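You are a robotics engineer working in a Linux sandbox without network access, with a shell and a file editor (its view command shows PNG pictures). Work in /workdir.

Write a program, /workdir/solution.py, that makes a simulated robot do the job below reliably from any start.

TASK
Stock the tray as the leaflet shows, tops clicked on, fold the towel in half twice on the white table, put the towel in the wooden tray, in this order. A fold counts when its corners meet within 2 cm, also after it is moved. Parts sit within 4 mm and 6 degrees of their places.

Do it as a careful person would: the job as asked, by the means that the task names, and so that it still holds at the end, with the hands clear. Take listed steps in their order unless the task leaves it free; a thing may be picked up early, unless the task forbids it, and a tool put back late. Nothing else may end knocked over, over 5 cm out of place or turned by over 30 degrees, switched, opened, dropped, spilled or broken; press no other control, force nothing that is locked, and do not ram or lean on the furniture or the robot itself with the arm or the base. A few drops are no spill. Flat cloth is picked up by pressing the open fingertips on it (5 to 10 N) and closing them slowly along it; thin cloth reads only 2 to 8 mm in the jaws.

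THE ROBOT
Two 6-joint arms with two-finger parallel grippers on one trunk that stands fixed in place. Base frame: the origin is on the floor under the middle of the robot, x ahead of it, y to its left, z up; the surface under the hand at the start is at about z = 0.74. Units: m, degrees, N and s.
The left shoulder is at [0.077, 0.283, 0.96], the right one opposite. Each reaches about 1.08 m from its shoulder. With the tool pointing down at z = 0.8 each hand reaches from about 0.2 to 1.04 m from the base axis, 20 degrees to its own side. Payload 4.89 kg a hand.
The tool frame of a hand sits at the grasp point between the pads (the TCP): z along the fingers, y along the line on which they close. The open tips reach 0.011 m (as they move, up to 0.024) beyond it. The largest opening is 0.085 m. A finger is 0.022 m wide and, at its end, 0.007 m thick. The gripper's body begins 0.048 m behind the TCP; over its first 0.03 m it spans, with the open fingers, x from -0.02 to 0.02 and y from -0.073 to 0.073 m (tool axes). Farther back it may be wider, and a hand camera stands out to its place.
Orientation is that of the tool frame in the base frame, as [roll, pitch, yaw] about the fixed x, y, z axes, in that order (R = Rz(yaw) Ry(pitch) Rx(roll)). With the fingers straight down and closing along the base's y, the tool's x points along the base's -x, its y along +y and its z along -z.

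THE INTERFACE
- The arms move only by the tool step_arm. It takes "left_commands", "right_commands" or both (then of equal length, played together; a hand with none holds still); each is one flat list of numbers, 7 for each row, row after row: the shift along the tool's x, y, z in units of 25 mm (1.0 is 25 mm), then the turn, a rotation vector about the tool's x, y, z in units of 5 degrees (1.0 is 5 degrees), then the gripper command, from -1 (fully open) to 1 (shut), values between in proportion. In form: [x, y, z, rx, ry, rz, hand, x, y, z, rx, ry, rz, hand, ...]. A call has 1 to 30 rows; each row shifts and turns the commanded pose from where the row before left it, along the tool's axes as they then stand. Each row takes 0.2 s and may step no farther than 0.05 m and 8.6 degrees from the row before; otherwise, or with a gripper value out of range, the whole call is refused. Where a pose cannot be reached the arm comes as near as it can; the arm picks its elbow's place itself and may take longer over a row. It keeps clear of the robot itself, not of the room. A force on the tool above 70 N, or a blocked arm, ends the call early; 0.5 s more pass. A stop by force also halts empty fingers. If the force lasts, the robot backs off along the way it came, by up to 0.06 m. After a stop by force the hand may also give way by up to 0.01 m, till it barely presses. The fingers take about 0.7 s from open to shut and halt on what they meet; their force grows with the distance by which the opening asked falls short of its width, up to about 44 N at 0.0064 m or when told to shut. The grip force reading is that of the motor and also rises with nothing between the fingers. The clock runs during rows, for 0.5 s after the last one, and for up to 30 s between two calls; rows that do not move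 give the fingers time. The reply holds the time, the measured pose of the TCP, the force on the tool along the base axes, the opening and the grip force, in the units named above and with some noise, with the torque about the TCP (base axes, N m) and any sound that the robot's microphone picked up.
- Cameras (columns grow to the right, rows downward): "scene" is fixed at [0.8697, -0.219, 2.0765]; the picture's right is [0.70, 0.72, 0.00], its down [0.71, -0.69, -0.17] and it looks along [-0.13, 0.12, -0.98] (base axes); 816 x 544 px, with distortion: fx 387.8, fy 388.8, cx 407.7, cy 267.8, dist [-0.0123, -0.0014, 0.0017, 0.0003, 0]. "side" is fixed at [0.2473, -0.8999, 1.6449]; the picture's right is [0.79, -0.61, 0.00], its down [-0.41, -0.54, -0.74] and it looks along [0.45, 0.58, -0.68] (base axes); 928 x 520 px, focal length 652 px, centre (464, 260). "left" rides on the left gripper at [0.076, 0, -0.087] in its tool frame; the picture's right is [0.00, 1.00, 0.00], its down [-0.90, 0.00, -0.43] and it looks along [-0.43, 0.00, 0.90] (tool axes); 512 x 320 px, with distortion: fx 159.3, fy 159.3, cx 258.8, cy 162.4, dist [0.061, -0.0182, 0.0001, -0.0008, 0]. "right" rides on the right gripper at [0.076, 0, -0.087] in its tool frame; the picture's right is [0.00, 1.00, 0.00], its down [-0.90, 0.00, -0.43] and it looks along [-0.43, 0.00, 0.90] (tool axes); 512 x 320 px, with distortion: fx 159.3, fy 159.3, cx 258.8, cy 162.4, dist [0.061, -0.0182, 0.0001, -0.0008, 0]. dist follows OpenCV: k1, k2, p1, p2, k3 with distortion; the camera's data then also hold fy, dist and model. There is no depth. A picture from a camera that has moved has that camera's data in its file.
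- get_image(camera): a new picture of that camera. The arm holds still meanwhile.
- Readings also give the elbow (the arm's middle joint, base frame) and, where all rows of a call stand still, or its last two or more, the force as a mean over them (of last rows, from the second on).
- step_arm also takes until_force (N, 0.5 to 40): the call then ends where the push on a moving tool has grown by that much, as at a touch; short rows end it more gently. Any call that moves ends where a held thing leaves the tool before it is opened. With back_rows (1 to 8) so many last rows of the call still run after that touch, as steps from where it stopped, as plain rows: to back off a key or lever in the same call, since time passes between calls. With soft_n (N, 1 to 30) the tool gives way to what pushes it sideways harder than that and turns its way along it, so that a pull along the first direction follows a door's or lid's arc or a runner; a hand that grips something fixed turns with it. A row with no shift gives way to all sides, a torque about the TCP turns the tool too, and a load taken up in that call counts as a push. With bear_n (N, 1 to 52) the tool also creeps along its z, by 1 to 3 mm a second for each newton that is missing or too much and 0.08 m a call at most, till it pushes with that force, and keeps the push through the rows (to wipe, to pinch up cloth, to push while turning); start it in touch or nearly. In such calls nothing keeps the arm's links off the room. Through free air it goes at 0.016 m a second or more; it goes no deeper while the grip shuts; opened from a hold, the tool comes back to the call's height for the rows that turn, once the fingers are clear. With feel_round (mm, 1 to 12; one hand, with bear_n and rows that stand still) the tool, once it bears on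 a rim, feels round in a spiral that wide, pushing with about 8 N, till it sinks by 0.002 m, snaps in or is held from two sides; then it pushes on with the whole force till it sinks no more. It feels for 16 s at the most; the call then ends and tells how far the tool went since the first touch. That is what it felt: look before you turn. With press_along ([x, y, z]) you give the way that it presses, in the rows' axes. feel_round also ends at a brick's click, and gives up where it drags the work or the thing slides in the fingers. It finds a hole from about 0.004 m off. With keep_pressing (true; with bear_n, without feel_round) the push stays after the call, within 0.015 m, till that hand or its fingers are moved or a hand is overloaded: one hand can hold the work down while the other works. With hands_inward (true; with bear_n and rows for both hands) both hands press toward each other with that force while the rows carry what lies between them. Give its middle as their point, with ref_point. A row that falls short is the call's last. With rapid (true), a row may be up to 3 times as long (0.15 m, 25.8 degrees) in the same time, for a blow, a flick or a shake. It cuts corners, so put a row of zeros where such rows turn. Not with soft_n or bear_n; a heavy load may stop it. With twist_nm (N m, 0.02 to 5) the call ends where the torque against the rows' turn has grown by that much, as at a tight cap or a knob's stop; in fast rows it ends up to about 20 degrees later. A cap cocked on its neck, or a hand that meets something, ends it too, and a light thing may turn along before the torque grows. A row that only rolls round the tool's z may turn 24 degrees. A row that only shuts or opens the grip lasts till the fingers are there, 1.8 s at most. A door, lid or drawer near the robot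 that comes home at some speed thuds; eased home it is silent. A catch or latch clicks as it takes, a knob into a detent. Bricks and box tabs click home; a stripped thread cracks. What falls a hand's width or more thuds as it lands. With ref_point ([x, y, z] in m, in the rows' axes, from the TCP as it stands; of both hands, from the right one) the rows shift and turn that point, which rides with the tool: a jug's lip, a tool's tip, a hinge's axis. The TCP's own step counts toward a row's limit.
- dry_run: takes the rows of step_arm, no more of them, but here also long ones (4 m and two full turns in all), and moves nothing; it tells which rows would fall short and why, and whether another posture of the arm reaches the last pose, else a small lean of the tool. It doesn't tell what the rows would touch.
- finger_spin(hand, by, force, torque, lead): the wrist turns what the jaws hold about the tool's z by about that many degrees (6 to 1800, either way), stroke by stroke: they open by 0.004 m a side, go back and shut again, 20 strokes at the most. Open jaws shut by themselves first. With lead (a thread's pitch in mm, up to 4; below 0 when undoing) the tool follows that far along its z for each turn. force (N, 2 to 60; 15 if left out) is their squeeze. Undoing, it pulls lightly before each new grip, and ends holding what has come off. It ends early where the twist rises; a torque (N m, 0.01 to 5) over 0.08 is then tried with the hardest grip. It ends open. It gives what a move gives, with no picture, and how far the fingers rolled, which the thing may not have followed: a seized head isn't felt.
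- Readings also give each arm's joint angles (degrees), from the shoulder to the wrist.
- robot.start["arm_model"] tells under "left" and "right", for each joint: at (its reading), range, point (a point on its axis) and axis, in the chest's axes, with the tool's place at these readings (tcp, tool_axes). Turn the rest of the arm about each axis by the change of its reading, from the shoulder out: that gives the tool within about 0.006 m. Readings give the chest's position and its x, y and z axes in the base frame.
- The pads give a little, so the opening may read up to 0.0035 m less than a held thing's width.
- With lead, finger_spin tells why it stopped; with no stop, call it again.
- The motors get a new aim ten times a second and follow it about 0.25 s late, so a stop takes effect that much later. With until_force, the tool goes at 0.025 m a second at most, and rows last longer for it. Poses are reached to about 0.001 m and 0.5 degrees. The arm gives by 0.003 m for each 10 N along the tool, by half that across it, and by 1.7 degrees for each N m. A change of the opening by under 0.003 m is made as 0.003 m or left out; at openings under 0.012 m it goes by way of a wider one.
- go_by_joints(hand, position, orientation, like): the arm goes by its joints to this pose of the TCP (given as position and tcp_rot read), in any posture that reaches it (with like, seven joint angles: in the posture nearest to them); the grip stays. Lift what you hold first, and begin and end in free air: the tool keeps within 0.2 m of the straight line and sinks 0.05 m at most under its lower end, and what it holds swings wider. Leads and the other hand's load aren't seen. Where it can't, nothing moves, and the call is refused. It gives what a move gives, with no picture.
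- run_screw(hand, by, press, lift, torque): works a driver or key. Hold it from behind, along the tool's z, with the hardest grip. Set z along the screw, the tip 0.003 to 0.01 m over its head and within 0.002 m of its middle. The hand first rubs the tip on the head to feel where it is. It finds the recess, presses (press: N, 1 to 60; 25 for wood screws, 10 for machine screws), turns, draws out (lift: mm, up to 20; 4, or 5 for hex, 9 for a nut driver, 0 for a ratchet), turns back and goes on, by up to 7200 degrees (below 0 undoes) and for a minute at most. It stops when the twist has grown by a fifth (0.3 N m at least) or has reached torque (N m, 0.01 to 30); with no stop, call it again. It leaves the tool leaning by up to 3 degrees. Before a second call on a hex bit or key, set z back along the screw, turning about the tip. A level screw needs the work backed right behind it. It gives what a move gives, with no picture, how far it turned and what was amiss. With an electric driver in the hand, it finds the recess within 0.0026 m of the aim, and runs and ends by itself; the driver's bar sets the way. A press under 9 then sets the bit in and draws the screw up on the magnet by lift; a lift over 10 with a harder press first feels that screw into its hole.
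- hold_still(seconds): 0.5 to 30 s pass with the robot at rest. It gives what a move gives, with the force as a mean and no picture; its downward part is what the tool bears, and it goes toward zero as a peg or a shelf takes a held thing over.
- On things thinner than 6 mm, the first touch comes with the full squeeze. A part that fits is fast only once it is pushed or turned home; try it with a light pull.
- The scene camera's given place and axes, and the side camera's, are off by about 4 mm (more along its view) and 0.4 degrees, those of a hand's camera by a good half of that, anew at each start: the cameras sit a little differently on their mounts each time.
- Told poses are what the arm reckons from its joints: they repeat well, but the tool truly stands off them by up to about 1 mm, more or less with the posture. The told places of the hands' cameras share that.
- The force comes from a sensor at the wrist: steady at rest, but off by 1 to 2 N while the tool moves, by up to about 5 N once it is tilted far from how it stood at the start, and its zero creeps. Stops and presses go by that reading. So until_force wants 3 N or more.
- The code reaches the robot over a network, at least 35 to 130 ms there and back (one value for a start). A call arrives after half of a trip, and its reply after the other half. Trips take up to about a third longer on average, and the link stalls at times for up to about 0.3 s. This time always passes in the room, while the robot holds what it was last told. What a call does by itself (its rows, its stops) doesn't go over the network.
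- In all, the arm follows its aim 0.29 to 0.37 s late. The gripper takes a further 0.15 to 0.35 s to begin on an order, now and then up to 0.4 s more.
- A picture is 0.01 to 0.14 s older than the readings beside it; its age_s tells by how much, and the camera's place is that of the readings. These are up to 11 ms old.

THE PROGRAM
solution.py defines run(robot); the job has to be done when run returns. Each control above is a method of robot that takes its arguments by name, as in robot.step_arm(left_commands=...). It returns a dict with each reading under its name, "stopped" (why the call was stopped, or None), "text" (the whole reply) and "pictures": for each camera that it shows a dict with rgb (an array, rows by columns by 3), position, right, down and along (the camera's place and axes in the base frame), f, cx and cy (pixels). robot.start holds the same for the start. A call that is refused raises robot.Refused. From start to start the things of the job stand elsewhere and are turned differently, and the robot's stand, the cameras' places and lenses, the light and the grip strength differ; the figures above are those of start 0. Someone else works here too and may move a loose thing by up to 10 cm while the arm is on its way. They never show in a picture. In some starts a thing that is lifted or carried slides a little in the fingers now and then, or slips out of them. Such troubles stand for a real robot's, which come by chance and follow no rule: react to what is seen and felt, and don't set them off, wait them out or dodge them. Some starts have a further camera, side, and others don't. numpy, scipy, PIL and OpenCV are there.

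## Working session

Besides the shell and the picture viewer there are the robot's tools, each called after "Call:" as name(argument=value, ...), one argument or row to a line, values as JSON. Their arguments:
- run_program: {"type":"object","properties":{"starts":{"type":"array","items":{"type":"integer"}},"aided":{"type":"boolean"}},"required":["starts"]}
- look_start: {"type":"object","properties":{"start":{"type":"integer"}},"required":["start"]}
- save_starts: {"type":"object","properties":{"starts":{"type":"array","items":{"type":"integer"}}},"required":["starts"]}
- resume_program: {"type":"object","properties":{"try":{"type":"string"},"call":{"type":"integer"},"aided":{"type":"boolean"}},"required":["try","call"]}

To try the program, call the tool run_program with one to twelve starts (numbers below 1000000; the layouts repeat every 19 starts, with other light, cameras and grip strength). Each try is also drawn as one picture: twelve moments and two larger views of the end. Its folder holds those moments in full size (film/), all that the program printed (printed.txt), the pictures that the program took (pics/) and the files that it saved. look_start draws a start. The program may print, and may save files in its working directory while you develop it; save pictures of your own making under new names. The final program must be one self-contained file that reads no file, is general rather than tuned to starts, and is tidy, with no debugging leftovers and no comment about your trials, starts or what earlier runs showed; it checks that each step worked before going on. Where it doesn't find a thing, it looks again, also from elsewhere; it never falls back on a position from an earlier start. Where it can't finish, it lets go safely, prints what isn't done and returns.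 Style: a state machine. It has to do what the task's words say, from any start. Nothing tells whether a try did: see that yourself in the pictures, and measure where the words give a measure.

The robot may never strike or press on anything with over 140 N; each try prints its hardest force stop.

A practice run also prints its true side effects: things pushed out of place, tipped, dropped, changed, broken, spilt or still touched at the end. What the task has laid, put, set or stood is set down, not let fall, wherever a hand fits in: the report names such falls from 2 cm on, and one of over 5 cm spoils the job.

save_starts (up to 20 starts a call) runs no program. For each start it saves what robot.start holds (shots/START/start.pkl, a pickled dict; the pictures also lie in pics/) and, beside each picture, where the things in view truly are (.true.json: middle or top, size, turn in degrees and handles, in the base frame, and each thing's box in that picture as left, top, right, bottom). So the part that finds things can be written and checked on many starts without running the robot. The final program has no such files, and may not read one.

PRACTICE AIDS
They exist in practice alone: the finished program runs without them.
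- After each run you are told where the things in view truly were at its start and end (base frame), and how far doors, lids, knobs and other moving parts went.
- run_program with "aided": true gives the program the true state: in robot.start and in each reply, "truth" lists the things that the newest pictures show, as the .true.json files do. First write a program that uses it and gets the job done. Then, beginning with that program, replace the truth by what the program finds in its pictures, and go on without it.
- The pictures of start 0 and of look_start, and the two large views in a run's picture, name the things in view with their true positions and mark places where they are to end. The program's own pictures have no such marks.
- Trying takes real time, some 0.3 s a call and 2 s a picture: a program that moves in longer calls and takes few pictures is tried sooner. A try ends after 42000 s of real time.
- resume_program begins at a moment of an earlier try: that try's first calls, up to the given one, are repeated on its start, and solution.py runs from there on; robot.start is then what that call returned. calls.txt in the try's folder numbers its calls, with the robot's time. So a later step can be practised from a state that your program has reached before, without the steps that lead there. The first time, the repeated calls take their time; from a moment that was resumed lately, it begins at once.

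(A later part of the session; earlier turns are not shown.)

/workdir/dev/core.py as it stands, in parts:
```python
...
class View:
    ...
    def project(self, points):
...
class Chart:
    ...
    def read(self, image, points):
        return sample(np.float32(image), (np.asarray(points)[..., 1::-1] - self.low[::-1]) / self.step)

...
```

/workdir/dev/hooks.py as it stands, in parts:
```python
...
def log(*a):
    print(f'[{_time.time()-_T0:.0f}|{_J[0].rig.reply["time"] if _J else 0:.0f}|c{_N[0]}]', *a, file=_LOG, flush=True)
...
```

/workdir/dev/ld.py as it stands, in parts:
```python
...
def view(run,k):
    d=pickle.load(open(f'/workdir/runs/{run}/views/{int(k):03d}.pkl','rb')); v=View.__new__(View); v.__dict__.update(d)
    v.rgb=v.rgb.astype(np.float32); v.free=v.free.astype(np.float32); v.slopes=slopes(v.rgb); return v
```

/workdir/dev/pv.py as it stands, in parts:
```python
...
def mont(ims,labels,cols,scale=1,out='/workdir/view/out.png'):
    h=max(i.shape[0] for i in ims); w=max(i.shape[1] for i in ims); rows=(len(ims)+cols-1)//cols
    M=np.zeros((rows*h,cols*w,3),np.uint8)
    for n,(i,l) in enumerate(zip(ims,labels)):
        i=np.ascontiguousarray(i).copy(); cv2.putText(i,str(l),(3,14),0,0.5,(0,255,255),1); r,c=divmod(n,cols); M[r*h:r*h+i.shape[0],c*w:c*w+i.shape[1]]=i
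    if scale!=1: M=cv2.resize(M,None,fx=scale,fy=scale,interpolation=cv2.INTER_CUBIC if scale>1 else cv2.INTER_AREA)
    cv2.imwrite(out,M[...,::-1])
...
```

```bash
cd /workdir && cat dev/mock.py dev/x_base.py dev/ld.py dev/pv.py dev/top.py dev/crop.py; sed -n 1,30p dev/x_lib.py; ls runs
```

```text
"""kinematic check of the towel states in all layouts"""
import sys,glob,json,collections; sys.path.insert(0,'/workdir/dev')
from ld import *
from t_face import joints
def layout(i):
    T={t['name']+str('top' in t):t for f in glob.glob(f'/workdir/shots/{i}/pics/*.true.json') for t in json.load(open(f))['things']}
    x0,y0=T['white tableTrue']['top'][:2]; l=T.get('leafletFalse',{'centre':[x0+.123,y0-.105],'yaw':-90})
    room=Room(np.array([x0,y0]),np.array([x0-.165,y0-.295,0]),np.array([x0-.25,y0+.415,0]),np.array([*l['centre'][:2],l['yaw']+90]))
    for name,k in STEPS: room.placed[name+str(k)]=Part(name,room.well(k)+SEAT.get(name,0)*UP,np.eye(3))
    return room
REC=collections.defaultdict(list)
class MRig(Rig):
    def __init__(s,job): s.job=job; s.P=dict(PARKED); s.opening=dict.fromkeys(HANDS,OPEN); s.clicks=0
    def pose(s,h): return s.P[h]
    def width(s,h): return max(s.opening[h],.002)
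    def play(s,paths,openings=None,**o):
        n=len(next(iter(paths.values()))); job=s.job
        for k in range(n):
            prev=dict(s.P)
            for h in paths: s.P[h]=paths[h][k]; s.opening[h]=float(np.broadcast_to((openings or {}).get(h,s.opening[h]),n)[k])
            S={h:np.vstack([arms(h,s.P[h]),carried(hand_spheres(s.opening[h]),s.P[h])]) for h in HANDS}
            d=between(S['left'],S['right'])
            for h in paths:
                j=joints(h,s.P[h]); j0=joints(h,prev[h]); sp=S[h]; e=job.room.table[0]-.35
                posts=np.vstack([p.posts() for p in job.room.placed.values()])
                tr=job.room.tray; pts=sp[:,:3]
                g=job.room.fixed_gap(pts)
                if job.state in('stow','check_tray'):
                    inside=(np.abs(pts[:,:2]-[tr[0]-.034,tr[1]])<[.099,.135]).all(1); wall=np.array([.099,.135])-np.abs(pts[:,:2]-[tr[0]-.034,tr[1]])
                    g=np.where(inside,np.minimum(pts[:,2]-.746,np.hypot(wall.min(1),np.maximum(pts[:,2]-.766,0))),g)
                things=(np.minimum(g,post_gap(pts,posts))-sp[:,3]).min()
                body=np.r_[0:len(sp)-len(hand_spheres(0)),len(sp)-len(hand_spheres(0))+18:len(sp)]
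                table=(np.hypot(np.maximum(e-pts[:,0],0),np.maximum(pts[:,2]-.74,0))-sp[:,3])[body].min()
                step=max(abs(a-b) for a,b in zip(j[:6],j0[:6]))
                REC[job.state,h].append((job.no,j[1],j[2],j[3],j[4],j[5],j[6],things*1000,table*1000,d*1000,step))
                if np.linalg.norm(s.P[h][0]-prev[h][0])>.05 or angle_between(s.P[h][1],prev[h][1])>8.6: print('ROW TOO LONG',job.state)
        job.time+=n*.2+.5
def arms(hand,pose):
    (p,R),side=pose,SIDE[hand]; base,flange=np.array([.06,.42*side,.96]),p-.242*R[:,2]; out=heading(azimuth(hand,flange)); across=np.array([-out[1],out[0],0.])
    link=unit(np.cross(R[:,2],across)); wrist=flange-.1*link; sh=np.radians(joints(hand,pose)[1])
    J=np.array([base+.425*(np.sin(sh)*out+np.cos(sh)*UP),wrist+.127*side*across,wrist,flange]); J=np.vstack([np.linspace(*J[:2],6),J[2:]])
    return np.c_[J,np.full(len(J),.062)]
class FC:
    def __init__(s,v,p,reach=0): s.p=np.array(p)
    def extreme(s,o): return s.p+[0,0,0]+np.random.rand()*1e-4
    def outline(s,o): return s.p.copy()
    def corner(s,o): return Corner(s.p.copy(),(.015,.039),0)
    def uppermost(s,o,n,p): return Corner(np.array(n),p,0)
    def flattened(s,o,n,p): return n
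core.Cloth=FC
class M(Job):
    def __init__(s,i,first):
        s.rig=MRig(s); s.room=layout(i); s.no=i; s.steps=[]; s.held=dict.fromkeys(HANDS); s.grips={}; s.lines={}; s.holder='left'; s.rounds=s.turns=s.folds=0; s.time=0; s.first=first; s.tips=0
    def view(s,c): return None
    def stretch(s,most):
        gap=most-.045
        more=(gap-apart(s.tip('left'),s.tip('right')))/2
        s.both({h:(s.rig.pose(h)[0]+more*SIDE[h]*LEFT,s.rig.pose(h)[1]) for h in HANDS}); s.lines={h:s.tip(h)[1] for h in HANDS}; return gap
def go(i,first):
    job=M(i,first); r=job.room
    core.towel_mask=lambda chart,v,z: chart.near(r.table+[-.2,.1 if first=='left' else -.1],.08)
    def le(views,top):
        job.tips+=len(views)>1
        return at(top,top[2]-(.25 if job.rounds<2 else .5)),list(np.random.rand(3))
    core.lowest_end=le
    state=job.stocked
    while state:
        job.state=state.__name__; state=state()
    return job.time
if __name__=='__main__':
    for i in ([int(a) for a in sys.argv[1:]] or [0,1,3,7,8,16,17,18]):
        for first in HANDS:
            try: t=go(i,first)
            except Trouble as e: print(i,first,e)
    print('time',t)
    for (st,h),r in REC.items():
        r=np.array(r); f=lambda k,m: f"{r[m(r[:,k]),k]:.0f}@{r[m(r[:,k]),0]:.0f}"; a,b=np.argmin,np.argmax
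        print(f"{st:12} {h[0]} sh {f(1,a):7} el {f(2,a):6} {f(2,b):7} nod {f(3,a):6} {f(3,b):7} j5 {f(4,a):6} {f(4,b):7} roll {f(5,a):8} {f(5,b):7} d {f(6,a):7} things {f(7,a):7} table {f(8,a):7} arms {f(9,a):7} step {f(10,b)}")


# ======== dev: towel experiments
START = int(_os.getcwd().split('start')[-1].split('_')[0]) if 'start' in _os.getcwd() else 0
def towel_truth(job):
    for t in job.rig.robot.truth or []:
        if t['name'] == 'towel': return t
def corners(job, tag='', cam='scene'):
    if cam: job.view(cam)
    t = towel_truth(job)
    if t is None: log('  corners', tag, 'not in view'); return None
    c = np.array(t['own_corners']); log('  corners', tag, np.round(c * 1000).astype(int).tolist(), 'open', t.get('lies_open')); return c
_play = Rig.play
def _play2(self, paths, openings=None, **options):
    job = _J[0]
    if job.room is not None and not job.steps:
        n = len(next(iter(paths.values()))); P = {h: paths.get(h, [self.pose(h)] * n) for h in HANDS}
        d = min(between(whole_arm('left', a), whole_arm('right', b)) for a, b in zip(P['left'], P['right']))
        for h in paths:
            bad = sum(posture(h, p, 4) is None for p in P[h])
            s = np.vstack([np.vstack([arm_spheres(h, p), carried(hand_spheres(0.04)[18:], p)]) for p in P[h]])
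            g = job.room.gap(s, towel=False)
            if bad or g < 0.012 or d < 0.02: log(f'    WARN {h} unreachable {bad} gap {g:.3f} arms {d:.3f}')
    return _play(self, paths, openings, **options)
Rig.play = _play2
import sys,pickle,glob,time; sys.path.insert(0,'/workdir/dev')
from core import *
import core
def state(f):
    d=pickle.load(open(f,'rb')); room=Room(None,None,None,None); room.__dict__.update(d['room']); room.loose=[Part(**p) for p in room.loose]; room.placed={k:Part(**p) for k,p in room.placed.items()}
    class J(Job):
        def __init__(s): s.room=room; s.mount=d['mount']; s.steps=d['steps']
    return J()
def states(run): return sorted(glob.glob(f'/workdir/runs/{run}/state_*.pkl'),key=lambda f:int(f.split('_')[-1][:-4]))
def view(run,k):
    d=pickle.load(open(f'/workdir/runs/{run}/views/{int(k):03d}.pkl','rb')); v=View.__new__(View); v.__dict__.update(d)
    v.rgb=v.rgb.astype(np.float32); v.free=v.free.astype(np.float32); v.slopes=slopes(v.rgb); return v
"""pv.py run:viewnumber ... -> view/out.png montage of stored views"""
import sys,pickle,cv2,numpy as np
def get(run,k): return pickle.load(open(f'/workdir/runs/{run}/views/{int(k):03d}.pkl','rb'))
def mont(ims,labels,cols,scale=1,out='/workdir/view/out.png'):
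    h=max(i.shape[0] for i in ims); w=max(i.shape[1] for i in ims); rows=(len(ims)+cols-1)//cols
    M=np.zeros((rows*h,cols*w,3),np.uint8)
    for n,(i,l) in enumerate(zip(ims,labels)):
        i=np.ascontiguousarray(i).copy(); cv2.putText(i,str(l),(3,14),0,0.5,(0,255,255),1); r,c=divmod(n,cols); M[r*h:r*h+i.shape[0],c*w:c*w+i.shape[1]]=i
    if scale!=1: M=cv2.resize(M,None,fx=scale,fy=scale,interpolation=cv2.INTER_CUBIC if scale>1 else cv2.INTER_AREA)
    cv2.imwrite(out,M[...,::-1])
if __name__=='__main__':
    cols=int(sys.argv[1]); ims=[];ls=[]
    for a in sys.argv[2:]:
        run,ks=a.split(':')
        for k in ks.split(','):
            v=get(run,k); im=v['rgb']; ims.append(im[:230] if v['camera'] in('left','right') else cv2.resize(im,(512,int(512*im.shape[0]/im.shape[1])))); ls.append(f'{run[4:]} {k} {v["camera"]}')
    mont(ims,ls,cols)
"""top.py cols run:k+k,k ... -> rectified top views (x up, y left) round the towel"""
import sys; sys.path.insert(0,'/workdir/dev')
from ld import *
import pv,os
def top(run,ks,z=0.743,step=0.001,size=(.42,.6)):
    vs=[view(run,k) for k in ks.split('+')]; t=[t for v in vs for t in (v.truth or []) if t['name']=='towel']
    c=np.array(t[0]['own_corners']); m=(c.min(0)+c.max(0))[:2]/2; size=np.maximum(np.ptp(c,axis=0)[:2]+.1,.3)
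    ch=Chart(m-size/2,m+size/2,step); tot=0;W=1e-9
    for v in vs:
        col,seen=ch.draw(v,z); w=(seen+1e-4)*(col.sum(2)>0)*np.exp(-(np.linalg.norm(ch.xy-v.position[:2],axis=-1)/.07)**2/4); tot=tot+col*w[...,None]; W=W+w[...,None]
    im=np.ascontiguousarray(np.uint8(np.clip(tot/W*200,0,255))[::-1,::-1])
    for i,p in enumerate(c):
        q=((p[:2]-ch.low)/step); q=(int(im.shape[1]-1-q[1]),int(im.shape[0]-1-q[0])); cv2.circle(im,q,3,(0,160,0),1); cv2.putText(im,str(i),(q[0]+4,q[1]+(i-1)*6),0,.4,(0,160,0),1)
    return im
if __name__=='__main__':
    ims=[];ls=[]
    for a in sys.argv[2:]:
        run,ks=a.split(':')
        for k in ks.split(','): ims.append(top(run,k,step=float(os.environ.get('STEP',.001)))); ls.append(f'{run} {k}')
    pv.mont(ims,ls,int(sys.argv[1]))
"""crop.py cols size run:k,k ... -> view/out.png ; crops round the towel's true corners"""
import sys; sys.path.insert(0,'/workdir/dev')
from pv import *
import ld
cols=int(sys.argv[1]); S=int(sys.argv[2]); ims=[];ls=[]
for a in sys.argv[3:]:
    run,ks=a.split(':')
    for k in ks.split(','):
        v=ld.view(run,k); im=v.rgb.astype(np.uint8); t=[t for t in (v.truth or []) if t['name']=='towel']
        px=None
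        if t:
            px=v.project(np.array(t[0]['own_corners'])); q=np.clip(px,0,[im.shape[1],im.shape[0]]); (l,tp),(r,b)=q.min(0),q.max(0); cx,cy=(l+r)/2,(tp+b)/2; h=max(r-l,b-tp,120)/2*1.25
        else: cx,cy,h=im.shape[1]/2,im.shape[0]/2,im.shape[1]/2
        M=np.array([[S/2/h,0,S/2-cx*S/2/h],[0,S/2/h,S/2-cy*S/2/h]]); o=cv2.warpAffine(im,M,(S,S),flags=cv2.INTER_CUBIC)
        if px is not None:
            for i,p in enumerate(px@M[:,:2].T+M[:,2]): cv2.circle(o,tuple(int(x) for x in p),3,(0,255,0),1); cv2.putText(o,str(i),(int(p[0])+4,int(p[1])),0,.4,(0,255,0),1)
        ims.append(o); ls.append(f'{run[4:]} {k} {v.camera}')
mont(ims,ls,cols)

LONG, SHORT = 0.436, 0.293
X, Y = np.eye(3)[:2]
class Exp(Job):
    def spot(self, dx, dy, z): return at(self.room.table + [dx, dy], z)
    def holds(self, hand): return self.rig.width(hand) > 0.0007
    def both(self, *stages, **o): return self.rig.move({h: [s[h] for s in stages] for h in stages[0]}, **o)
    def overlook(self, tag, dy=0.14, spread=0.13, dx=-0.2):
        self.rig.move({h: [raised(self.rig.pose(h), max(0, 0.86 - self.rig.pose(h)[0][2])), leaning(h, self.spot(dx, dy + spread * SIDE[h], 0.96), 0)] for h in HANDS}, rest=1)
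        self.view('left'); return corners(self, tag, 'right')
    def tips(self, point, R, opening=0.0):
        return point - R[:, 2] * tip_reach(opening) + (0.011 * abs(R[2, 0]) + opening / 2 * abs(R[2, 1])) * UP, R
    def pinch(self, hand, outer, inward, opening, R, force=7, rows=6):
        rig, inward = self.rig, unit(at(inward, 0))
        p = self.tips(at(outer, TABLE_Z) + inward * opening / 2, R, opening)[0]
        now = rig.pose(hand)
        rig.go(hand, raised(now, max(0, 0.81 - now[0][2])), (p + 0.05 * UP, R), (p + 0.012 * UP, R), opening=opening, rest=1)
        rig.go(hand, (p - 0.006 * UP, R), pace=0.06, until_force=4)
        p = rig.pose(hand)[0]
        rig.play({hand: [(p, R)] * 2 + sweep([(p, R), (p + inward * opening / 2, R)], rows) + [(p + inward * opening / 2, R)] * 2},
                 {hand: np.r_[opening, opening, np.linspace(opening, 0, rows + 1)[1:], 0, 0]}, bear_n=force, press_along=(-R[2]).tolist())
        log('  pinch', hand, _mm(rig.width(hand)), 'at', _mm(rig.pose(hand)[0]))
        return self.holds(hand)
    def tip(self, hand):
        p, R = self.rig.pose(hand); return p + R[:, 2] * tip_reach(0)
def begin(robot, state):
    job = Exp(_Robot(robot)); _J.append(job); _load(job, state)
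    job.rig.opening = {h: job.rig.width(h) if job.rig.width(h) > 0.012 else 0.0 for h in HANDS}
    return job
def run(robot):
002_start0
003_start13
003_start3
003_start5
004_start0
004_start10
004_start13
004_start3
004_start5
004_start6
005_start1
005_start11
005_start12
005_start15
005_start18
005_start2
005_start3
005_start4
005_start7
005_start9
006_start0
006_start11
006_start2
006_start5
007_start1
007_start10
007_start12
007_start13
007_start14
007_start3
007_start4
007_start5
007_start6
007_start7
007_start8
007_start9
008_start0
008_start1
008_start11
008_start12
008_start15
008_start4
009_start1
010_start1
```

```bash
cd /workdir && python dev/mock.py 2>&1 | tail -40; cat dev/t_face.py | head -16
```

```text
time 240.10000000000014
gather       l sh -31@0   el 21@18  111@0   nod 45@18  144@8   j5 90@0   90@0    roll -12@3    20@0    d 301@0   things -1@3    table 27@0    arms 293@1   step 15@3
gather       r sh -29@0   el 58@7   118@0   nod 81@0   148@0   j5 90@0   90@0    roll -20@0    15@16   d 310@0   things 9@18    table 27@0    arms 293@1   step 10@7
hang         l sh -35@0   el 26@1   125@1   nod 64@8   195@0   j5 48@1   93@0    roll -20@3    19@0    d 273@1   things 7@3     table 55@0    arms 35@1    step 10@7
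hang         r sh -36@0   el 28@7   122@3   nod 78@3   194@3   j5 85@0   127@3   roll -19@0    24@1    d 269@3   things 41@8    table 55@0    arms 35@1    step 13@8
take_tip     r sh -1@3    el 62@1   124@3   nod 161@1  246@7   j5 24@3   126@3   roll -28@3    10@3    d 420@3   things 36@3    table 88@1    arms 122@7   step 16@3
swap         l sh 0@1     el 26@7   108@1   nod 62@8   200@1   j5 90@0   147@16  roll 0@0      16@8    d 437@1   things 93@3    table 415@0   arms 21@1    step 10@3
swap         r sh 13@3    el 27@0   86@3    nod 68@3   193@3   j5 37@3   116@1   roll -13@3    6@7     d 560@3   things 267@8   table 414@8   arms 21@1    step 10@1
take_tip     l sh -16@1   el 90@7   140@1   nod 150@1  256@3   j5 49@1   162@1   roll -11@0    37@1    d 321@1   things 32@18   table 88@3    arms 25@1    step 20@1
lay_diagonal l sh -34@8   el 31@1   143@8   nod 84@7   236@16  j5 63@0   150@1   roll 0@0      78@16   d 290@8   things 74@18   table 125@0   arms 181@16  step 12@1
lay_diagonal r sh -14@0   el 31@7   129@0   nod 77@1   224@7   j5 35@3   116@0   roll -43@18   1@0     d 405@0   things 76@18   table 125@0   arms 181@16  step 9@3
take_flap    l sh 8@8     el 48@7   127@8   nod 104@7  152@8   j5 90@0   90@0    roll -93@3    64@16   d 480@8   things 73@18   table 29@0    arms 220@18  step 11@0
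take_flap    r sh 25@0    el 31@7   103@0   nod 95@7   140@0   j5 90@0   90@0    roll -43@18   114@16  d 623@0   things 35@7    table 29@0    arms 191@16  step 11@0
spread       l sh -29@8   el 32@7   137@8   nod 85@7   148@8   j5 89@1   91@0    roll -93@3    63@16   d 314@8   things 51@3    table 47@0    arms 176@16  step 6@7
spread       r sh -16@0   el 13@7   127@0   nod 79@7   137@0   j5 87@1   90@0    roll -44@18   114@16  d 397@0   things 30@18   table 47@0    arms 176@16  step 8@7
take_edge    l sh -11@8   el 28@7   156@8   nod 84@7   240@16  j5 50@3   102@0   roll -128@3   54@1    d 284@16  things 37@0    table 22@0    arms 146@8   step 31@16
take_edge    r sh -5@0    el 0@7    155@0   nod 70@7   243@3   j5 78@0   114@16  roll -43@18   122@16  d 279@3   things 16@7    table 22@0    arms 146@8   step 30@3
lay_out      l sh -22@8   el 31@7   155@8   nod 86@0   221@16  j5 53@0   73@0    roll -128@3   -92@1   d 300@16  things 59@3    table 41@0    arms 141@1   step 15@16
lay_out      r sh -16@0   el 28@7   155@0   nod 90@7   224@3   j5 87@1   111@16  roll 96@18    122@16  d 291@3   things 50@0    table 44@0    arms 141@1   step 15@0
fold_over    l sh 11@8    el 37@7   156@8   nod 92@7   236@16  j5 52@3   73@3    roll -123@3   -92@1   d 280@8   things 66@0    table 23@0    arms 141@0   step 9@8
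fold_over    r sh 13@0    el 34@7   150@0   nod 93@7   227@3   j5 87@16  115@8   roll 96@18    124@16  d 313@3   things 54@18   table 25@0    arms 141@0   step 8@3
check_fold   l sh -10@8   el 91@7   158@8   nod 115@7  224@16  j5 52@3   94@1    roll -123@3   10@16   d 271@8   things 82@3    table 78@0    arms 141@0   step 15@8
check_fold   r sh -1@0    el 85@1   151@3   nod 113@1  216@3   j5 83@18  115@8   roll 6@18     124@16  d 313@3   things 83@3    table 78@7    arms 141@0   step 11@0
take_end     l sh -9@8    el 95@7   145@8   nod 117@7  160@0   j5 90@0   102@0   roll -8@3     15@16   d 372@8   things 39@0    table 25@0    arms 280@8   step 12@8
take_end     r sh -3@0    el 90@1   155@0   nod 115@1  246@3   j5 78@0   107@16  roll 5@18     120@16  d 276@3   things 35@3    table 25@0    arms 280@8   step 31@3
turn_page    l sh -31@0   el 90@7   114@16  nod 80@0   138@0   j5 90@0   102@0   roll -7@3     20@0    d 301@0   things -1@3    table 72@0    arms 283@1   step 8@3
turn_page    r sh 32@3    el 32@1   137@3   nod 125@1  240@3   j5 92@3   153@16  roll -44@7    110@1   d 394@3   things 49@0    table 29@0    arms 101@16  step 8@16
check_page   l sh -28@0   el 90@7   114@16  nod 84@0   119@8   j5 90@0   90@0    roll -7@3     18@1    d 320@3   things 3@18    table 210@0   arms -44@1   step 5@3
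check_page   r sh 32@3    el 40@1   81@3    nod 99@1   149@3   j5 90@0   128@1   roll -41@7    36@16   d 705@3   things 73@0    table 80@0    arms -44@1   step 8@0
take_folded  l sh 3@0     el 87@7   154@0   nod 114@7  252@0   j5 86@0   109@1   roll -23@0    82@1    d 278@0   things 42@7    table 18@1    arms 60@1    step 27@0
take_folded  r sh 3@0     el 58@1   153@0   nod 108@1  250@0   j5 73@7   94@0    roll -80@7    36@16   d 286@0   things 26@1    table 18@1    arms 60@1    step 26@0
stow         l sh 8@0     el 19@7   154@0   nod 116@7  241@0   j5 76@0   113@1   roll 48@0     84@1    d 285@0   things 2@3     table 28@0    arms 151@1   step 11@0
stow         r sh 0@0     el 84@7   163@8   nod 118@18 239@0   j5 44@0   81@0    roll -159@0   -71@0   d 260@8   things 2@3     table 28@0    arms 151@1   step 10@0
check_tray   l sh -33@0   el 71@18  129@16  nod 80@0   197@16  j5 74@0   90@0    roll 7@3      62@1    d 292@8   things -1@3    table 70@0    arms 151@1   step 10@0
check_tray   r sh -29@0   el 80@7   163@8   nod 81@0   199@16  j5 44@0   93@16   roll -159@0   14@16   d 259@8   things 28@3    table 70@0    arms 151@1   step 18@0
import sys,pickle; sys.path.insert(0,'dev')
from ld import *
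X,Y=np.eye(3)[:2]
def face(side,alpha,beta,flip=1):
    b=np.array([np.cos(np.radians(beta)),0,-np.sin(np.radians(beta))]); n=np.array([-b[2],0,b[0]])
    z=np.cos(np.radians(alpha))*b-side*np.sin(np.radians(alpha))*Y; y=flip*n
    return np.c_[np.cross(y,z),y,z]
def joints(hand,pose):
    (p, R), side = pose, SIDE[hand]
    base, flange = np.array([0.06, 0.42 * side, 0.96]), p - 0.242 * R[:, 2]
    out = heading(azimuth(hand, flange)); across = np.array([-out[1], out[0], 0.0])
    link = unit(np.cross(R[:, 2], across)); wrist = flange - 0.1 * link
    x, z = (wrist - base) @ out, wrist[2] - base[2]
    elbow = np.arccos(np.clip((x * x + z * z - 0.425 ** 2 - 0.392 ** 2) / (2 * 0.425 * 0.392), -1, 1))
    shoulder = np.arctan2(x, z) - np.arctan2(0.392 * np.sin(elbow), 0.425 + 0.392 * np.cos(elbow))
    nod = np.degrees(shoulder + elbow + np.arctan2(link[2], link @ out))
```

```bash
cd /workdir && for d in runs/007_*; do echo == $d $(tail -1 $d/log.txt | cut -c1-20); grep -B1 -h -E "left the tool|TROUBLE" $d/log.txt | grep -v -E "^--|view" | cut -c1-210 | head -8; done
```

```text
== runs/007_start1 [1270|586|c323] TROU
[973|435|c226]     step_arm 16  R [359.8, -499.5, 1149.2] F[-0.4, 0.0, -0.1] w61.2 
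[978|439|c227]     step_arm 23  L [765.1, 377.4, 864.5] F[-0.3, 0.1, -0.1] w1.6 ['stopped in row 6 (left hand): the held thing left the tool; the commanded pose is now the measured one']
[978|441|c227] TROUBLE in hand_over a hand did not get where it should (stopped in row 6 (left hand): the held thing left the tool; the commanded pose is now the measured one)
[1047|474|c251] STATE choose [('top', 3)]
[1047|474|c251] TROUBLE in choose no top is to be seen
[1120|511|c275] STATE choose [('top', 3)]
[1120|511|c275] TROUBLE in choose no top is to be seen
[1193|549|c299] STATE choose [('top', 3)]
== runs/007_start10 [426|210|c142] TROUB
[240|112|c65]   examine left pourer True [668.3, 347.1, 752.1] dir -112 score 0.52 err [0.5, 2.1, 0.3] tilt 94
[240|112|c65] TROUBLE in fetch the left hand has no room to take the pourer
[291|140|c86]   examine left pourer True [668.5, 347.3, 752.1] dir -112 score 0.51 err [0.7, 2.3, 0.3] tilt 94
[291|140|c86] TROUBLE in fetch the left hand has no room to take the pourer
[339|164|c106]   examine left pourer True [669.5, 346.2, 752.1] dir -114 score 0.52 err [1.1, 1.4, 0.3] tilt 94
[339|164|c106] TROUBLE in fetch the left hand has no room to take the pourer
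[384|187|c124]   examine left pourer True [668.9, 346.7, 752.1] dir -112 score 0.52 err [1.0, 1.7, 0.3] tilt 94
[384|187|c124] TROUBLE in fetch the left hand has no room to take the pourer
== runs/007_start12 [415|181|c138] TROUB
[112|53|c32] STATE fit [('oil', 0)]
[121|53|c33]     step_arm 19  R [558.6, -59.4, 906.5] F[-1.2, -0.8, -0.3] w0.0 ['heard: thud', 'stopped in row 8 (right hand): the held thing left the tool; the commanded pose is now the measured one']
[121|56|c33] TROUBLE in fit a hand did not get where it should (stopped in row 8 (right hand): the held thing left the tool; the commanded pose is now the measured one)
[205|92|c62] STATE choose [('oil', 0)]
[205|92|c62] TROUBLE in choose no oil is to be seen
[273|122|c88] STATE choose [('oil', 0)]
[273|122|c88] TROUBLE in choose no oil is to be seen
[347|153|c114] STATE choose [('oil', 0)]
== runs/007_start13 [1042|449|c249]
== runs/007_start14 [1062|461|c253]
[853|385|c206]   examine left top False [758.4, 402.3, 740.0] dir 0 score 0.47 err [-45.6, 29.3, 0.5] tilt 0
[853|385|c206] TROUBLE in fetch the top is not where it was
== runs/007_start3 [1183|514|c275]
[773|348|c182]     step_arm 1  R [669.2, -196.4, 793.3] F[0.4, 0.2, -0.2] w58.1 
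[773|349|c182] TROUBLE in pick the pepper is not in the jaws
== runs/007_start4 [1084|457|c260]
[403|190|c109]     step_arm 13  R [366.3, -501.0, 1148.5] F[0.4, 0.9, -0.4] w22.7 
[416|194|c110]     step_arm 25  L [482.9, -87.1, 790.5] F[0.7, 1.0, -0.6] w0.0 ['stopped in row 25 (left hand): the held thing left the tool; the commanded pose is now the measured one']
[416|199|c110] TROUBLE in hand_over a hand did not get where it should (stopped in row 25 (left hand): the held thing left the tool; the commanded pose is now the measured one)
== runs/007_start5 [1276|566|c311]
[101|44|c27] STATE fetch [('oil', 0)]
[102|44|c27] TROUBLE in examine no clear way for the left hand
[102|44|c27] TROUBLE in fetch no clear way for the left hand
[468|218|c120]     step_arm 15  R [366.7, -500.7, 1150.6] F[0.0, 0.4, 0.2] w22.9 
[476|222|c121]     step_arm 21  L [610.0, 200.6, 805.4] F[-0.6, -0.4, 0.0] w0.0 ['stopped in row 13 (left hand): the held thing left the tool; the commanded pose is now the measured one']
[476|225|c121] TROUBLE in hand_over a hand did not get where it should (stopped in row 13 (left hand): the held thing left the tool; the commanded pose is now the measured one)
[579|281|c157] STATE fit [('pourer', 1)]
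[584|281|c158]     step_arm 25  R [617.6, -74.2, 886.9] F[0.8, 1.2, 0.3] w0.0 ['stopped in row 5 (right hand): the held thing left the tool; the commanded pose is now the measured one']
== runs/007_start6 [902|419|c243] TROUB
[516|235|c132]   examine left salt False [575.7, 487.2, 740.0] dir 0 score 0.40 err [-33.3, -45.8, 0.0] tilt 0
[516|235|c132] TROUBLE in fetch the salt is not where it was
[743|334|c189]   examine right pepper False [605.5, -90.9, 740.0] dir 135 score 0.00 err [0.4, 0.2, 0.0] tilt 0
[743|334|c189] TROUBLE in pick the pepper is not where it was
[794|363|c207]   examine right pepper False [604.6, -89.9, 740.0] dir 0 score 0.81 err [-0.4, 1.1, 0.0] tilt 0
[794|363|c207] TROUBLE in pick the pepper is not where it was
[849|392|c225]   examine right pepper False [604.8, -89.7, 740.0] dir 0 score 0.81 err [-0.2, 1.3, 0.0] tilt 0
[849|392|c225] TROUBLE in pick the pepper is not where it was
== runs/007_start7 [1528|485|c269]
[455|215|c120]     step_arm 14  R [367.3, -499.9, 1151.1] F[0.2, 0.0, -0.1] w23.2 
[460|219|c121]     step_arm 24  L [748.7, 331.0, 848.3] F[0.2, 0.3, 0.0] w0.0 ['stopped in row 7 (left hand): the held thing left the tool; the commanded pose is now the measured one']
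[460|221|c121] TROUBLE in hand_over a hand did not get where it should (stopped in row 7 (left hand): the held thing left the tool; the commanded pose is now the measured one)
== runs/007_start8 [1006|454|c262]
[420|192|c112]     step_arm 12  R [371.3, -499.3, 1145.3] F[0.2, 0.5, 0.0] w24.0 
[420|196|c112] TROUBLE in hand_over a hand did not get where it should (None)
== runs/007_start9 [1262|577|c324]
[462|221|c121]   examine right pourer False [599.2, -155.9, 752.1] dir 71 score 0.00 err [29.5, -11.4, -0.8] tilt 94
[462|221|c121] TROUBLE in pick the pourer is not where it was
[763|361|c197]   examine right pepper False [604.4, -140.8, 740.0] dir -165 score 0.00 err [0.2, 0.2, 0.0] tilt 0
[763|361|c197] TROUBLE in pick the pepper is not where it was
[815|388|c215]   examine right pepper False [603.8, -139.4, 740.0] dir 0 score 0.79 err [-0.2, 1.6, 0.0] tilt 0
[815|388|c215] TROUBLE in pick the pepper is not where it was
[866|416|c233]   examine right pepper False [603.8, -139.1, 740.0] dir 0 score 0.77 err [-0.2, 1.9, 0.0] tilt 0
[866|416|c233] TROUBLE in pick the pepper is not where it was
```

```bash
cd /workdir && ls runs/007_start12 && grep -E "view|examine" runs/007_start12/log.txt | sed -n 12,30p | cut -c1-150; grep -E "view|examine" runs/007_start1/log.txt | awk -F'c' '$2+0>=205' | head -20 | cut -c1-150
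```

```text
calls.txt
film
film.png
log.txt
pics
printed.txt
solution.py
state_114.pkl
state_138.pkl
state_25.pkl
state_62.pkl
state_88.pkl
views
[43|22|c17]     view 11 left
[46|23|c19]     view 12 left
[52|26|c21]     view 13 left
[79|36|c23]     view 14 left
[79|36|c23]   examine left top True [845.9, 373.2, 740.0] dir 0 score 0.74 err [-0.1, 1.2, 0.5] tilt 0
[83|38|c25]     view 15 left
[83|38|c25]   examine left salt True [630.0, 334.4, 740.0] dir 0 score 0.50 err [-1.0, 1.4, 0.0] tilt 0
[96|45|c28]     view 16 right
[96|45|c28]   examine right oil True [487.5, 53.8, 740.0] dir 0 score 0.71 err [-1.5, -0.2, 0.0] tilt 0
[112|53|c32]     view 17 right
[128|58|c35]     view 18 left
[131|60|c37]     view 19 left
[135|62|c39]     view 20 left
[140|64|c41]     view 21 left
[152|69|c44]     view 22 left
[156|71|c46]     view 23 left
[161|73|c48]     view 24 left
[173|79|c50]     view 25 left
[173|79|c50]   examine left oil False [596.8, -12.0, 740.0] dir 0 score 0.27 err [-52.2, -53.0, 29.0] tilt 91
[855|402|c206]     view 59 right
[940|425|c219]     view 60 right
[940|425|c219]   examine right top True [822.1, -297.1, 797.0] dir 0 score 0.78 err [-0.9, 0.9, -2.5] tilt 0
[947|429|c221]     view 61 left
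[947|429|c221]   examine left top True [792.4, 457.2, 740.0] dir 0 score 0.73 err [-0.6, 1.2, 0.5] tilt 0
[962|435|c225]     view 62 left
[983|443|c229]     view 63 left
[986|445|c231]     view 64 left
[989|447|c233]     view 65 left
[994|449|c235]     view 66 left
[998|451|c237]     view 67 left
[1001|453|c239]     view 68 left
[1007|455|c241]     view 69 left
[1016|460|c243]     view 70 left
[1016|460|c243]   examine left top False [812.2, 383.3, 740.0] dir 0 score 0.20 err [8.2, 17.3, -0.5] tilt 180
[1026|465|c245]     view 71 left
[1026|465|c245]   examine left top False [866.2, -361.3, 740.0] dir 0 score 0.24 err [43.2, -63.3, -59.5] tilt 0
[1033|468|c247]     view 72 left
[1033|468|c247]   examine left top False [719.5, 117.9, 740.0] dir 0 score 0.12 err [-84.5, -248.1, -0.5] tilt 180
[1041|472|c249]     view 73 left
```

```bash
cd /workdir && cat > /tmp/a.py <<'E'
import sys; sys.path.insert(0,'/workdir/dev')
from ld import *; import pv
ims=[];ls=[]
for run,ks,nm in (('007_start12',(23,24,25),'oil cruet'),('007_start1',(64,65,70),'shaker top')):
    for k in ks:
        v=view(run,k); T=[t for t in v.truth if t['name']==nm and t['tilt']>30]
        if not T: continue
        print(T[0]); c=v.project(np.array(T[0]['centre'])); h=60 if 'oil' in nm else 36; S=300
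        M=np.array([[S/2/h,0,S/2-c[0]*S/2/h],[0,S/2/h,S/2-c[1]*S/2/h]]); ims.append(cv2.warpAffine(v.rgb.astype(np.uint8),M,(S,S),flags=cv2.INTER_CUBIC)); ls.append(f'{run} {k}')
pv.mont(ims,ls,3)
E
python /tmp/a.py | cut -c1-260 | sed -n '1p;$p'; cat runs/007_start12/printed.txt | head
```

```text
{'name': 'oil cruet', 'centre': [0.649, 0.041, 0.762], 'size': [0.042, 0.042, 0.102], 'yaw': -87.0, 'tilt': 91, 'foot_top_z': [0.731, 0.792]}
{'name': 'shaker top', 'centre': [0.804, 0.366, 0.749], 'size': [0.042, 0.042, 0.017], 'yaw': -15.0, 'tilt': 180, 'foot_top_z': [0.74, 0.757]}
a hand did not get where it should (stopped in row 8 (right hand): the held thing left the tool; the commanded pose is now the measured one)
no oil is to be seen
no oil is to be seen
no oil is to be seen
no oil is to be seen
```

View /workdir/view/out.png

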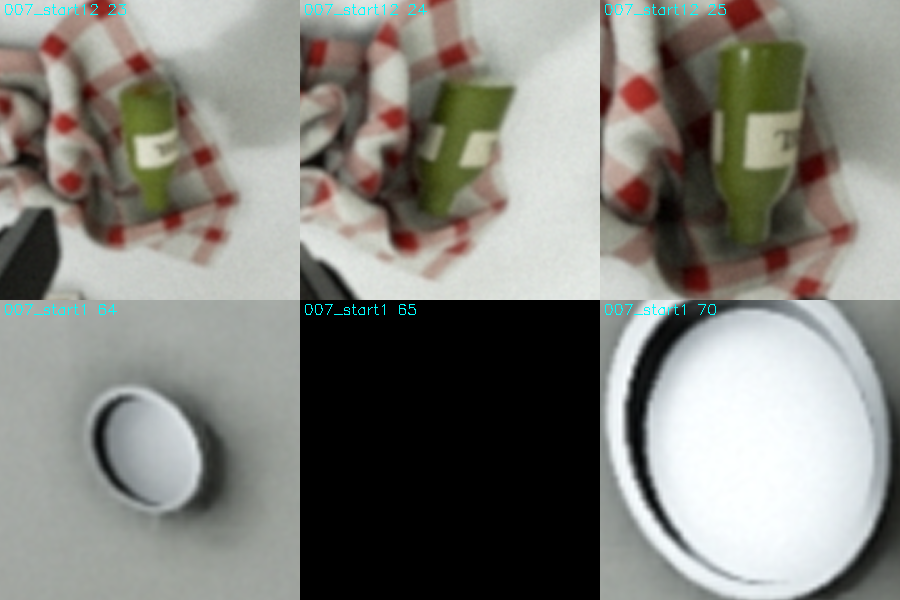

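```bash
cd /workdir && python - <<'E'
import glob,re,collections
R=collections.defaultdict(list)
for f in sorted(glob.glob('runs/007_*/log.txt')):
    L=open(f).read().split('\n'); cur=None
    for i,l in enumerate(L):
        m=re.search(r"STATE (\w+) \[\('(\w+)'",l)
        if m: cur=m.groups(); rec=None
        if cur and cur[0]=='fit':
            if 'STATE' in l: rec=[f.split('start')[1].split('/')[0]]; R[cur[1]].append(rec)
            m=re.search(r"held err (\[.*?\])",l)
            if m: rec.append('e'+m.group(1).replace(' ',''))
            m=re.search(r"lower (\S+)",l)
            if m: rec.append('L'+m.group(1))
            m=re.search(r"'bear_n': (\d+).*R \[\S+ \S+ (\S+)\]",l)
            if m: rec.append(f"{m.group(1)}N:{m.group(2)}")
            if 'snap' in l or 'click' in l: rec.append('SNAP')
for k in ('pourer','top'):
    print(k); [print('  ',*r) for r in R[k]]
for k in ('oil','vinegar','salt','pepper'): print(k,[x for r in R[k] for x in r if x[0]=='L'])
E
```

```text
pourer
   1 e[-0.4,0.6,-0.3] L1.5 20N:881.8 SNAP
   1 e[-0.8,0.9,0.4] L1.5 20N:882.1 SNAP
   13 e[0.1,0.4,0.5] L2.1 20N:882.1 SNAP
   13 e[-0.4,-0.6,0.8] L10.3 20N:883.3 35N:880.7 SNAP
   14 e[0.3,-0.9,0.5] L1.7 20N:881.4 SNAP
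   14 e[-0.7,0.2,-0.3] L1.3 20N:881.4 SNAP
   3 e[1.1,-0.0,1.4] L2.3 20N:883.1 35N:880.8 SNAP
   3 e[1.2,-0.5,1.1] L2.1 20N:882.7 35N:881.2 SNAP
   4 e[-0.2,0.7,-0.4] L1.0 20N:880.6 SNAP
   4 e[-1.1,1.3,1.5] L10.5 20N:882.9 35N:880.3 SNAP
   5 e[-0.4,0.6,0.6] L9.6 20N:882.2 SNAP
   5
   5 e[-0.7,0.1,0.1] L1.5 20N:882.1 SNAP
   6 e[-0.6,-0.6,0.6] L2.2 20N:881.9 SNAP
   6 e[0.1,-0.2,-0.2] L2.0 20N:881.7 SNAP
   7 e[-0.1,-1.0,-0.2] L1.4 20N:881.8 SNAP
   7 e[0.0,-0.3,0.3] L1.5 20N:881.7 SNAP
   8 e[-0.8,0.5,-0.6] L1.0 20N:881.9 35N:880.3 SNAP
   8 e[-0.5,0.3,-0.4] L1.3 20N:880.9 SNAP
   9 e[0.6,0.7,1.0] L10.9 20N:882.7 35N:881.0 SNAP
   9 e[-0.0,-0.6,0.6] L2.0 20N:882.4 35N:880.9 SNAP
top
   1 e[-0.2,0.5,0.5] L2.4 20N:820.6 35N:819.2 50N:818.8
   13 e[0.4,-0.7,0.1] L2.6 20N:822.1 35N:818.6 SNAP
   13 e[-0.5,-0.2,-0.2] L2.4 20N:819.8 SNAP
   14 e[0.4,0.1,-0.2] L2.2 20N:819.8 SNAP
   14 e[0.2,-0.8,-0.2] L2.2 20N:820.2 35N:818.3 SNAP
   3 e[0.2,0.3,-0.5] L2.4 20N:821.8 35N:818.5 SNAP
   3 e[0.0,0.3,0.1] L2.5 20N:820.4 SNAP
   4 e[0.3,1.1,-0.4] L2.2 20N:824.3 35N:818.7 SNAP
   4 e[-0.2,0.6,-0.6] L2.3 20N:824.0 35N:818.8 50N:817.6
   5 e[0.1,0.9,-0.1] L2.3 20N:821.5 35N:817.9 50N:817.8
   5 e[0.3,1.0,0.3] L2.5 20N:820.8 SNAP
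   7 e[-0.2,-0.6,-5.8] L-1.9 20N:819.6 35N:819.3 50N:818.7
   7 e[0.1,-1.1,-0.6] L2.4 20N:822.6 SNAP
   8 e[-0.6,0.6,0.2] L2.3 20N:822.2 SNAP
   8 e[-0.3,0.8,0.1] L2.5 20N:820.9 SNAP
   9 e[-0.4,-0.7,0.3] L2.5 20N:820.5 SNAP
   9 e[-0.2,0.1,0.6] L2.3 20N:820.5 SNAP
oil ['L0.2', 'L-0.1', 'L0.0', 'L0.1', 'L0.2', 'L0.2', 'L0.3', 'L0.1', 'L-0.1', 'L0.2', 'L0.3']
vinegar ['L-0.1', 'L0.4', 'L-0.1', 'L0.0', 'L-0.2', 'L5.3', 'L0.2', 'L0.0', 'L0.2', 'L-0.1', 'L0.6']
salt ['L-0.2', 'L-0.2', 'L0.2', 'L0.2', 'L-0.1', 'L0.1', 'L0.2', 'L7.3', 'L-0.0', 'L0.0']
pepper ['L0.4', 'L0.4', 'L0.0', 'L0.2', 'L4.5', 'L0.1', 'L5.9', 'L-0.1', 'L0.3']
```

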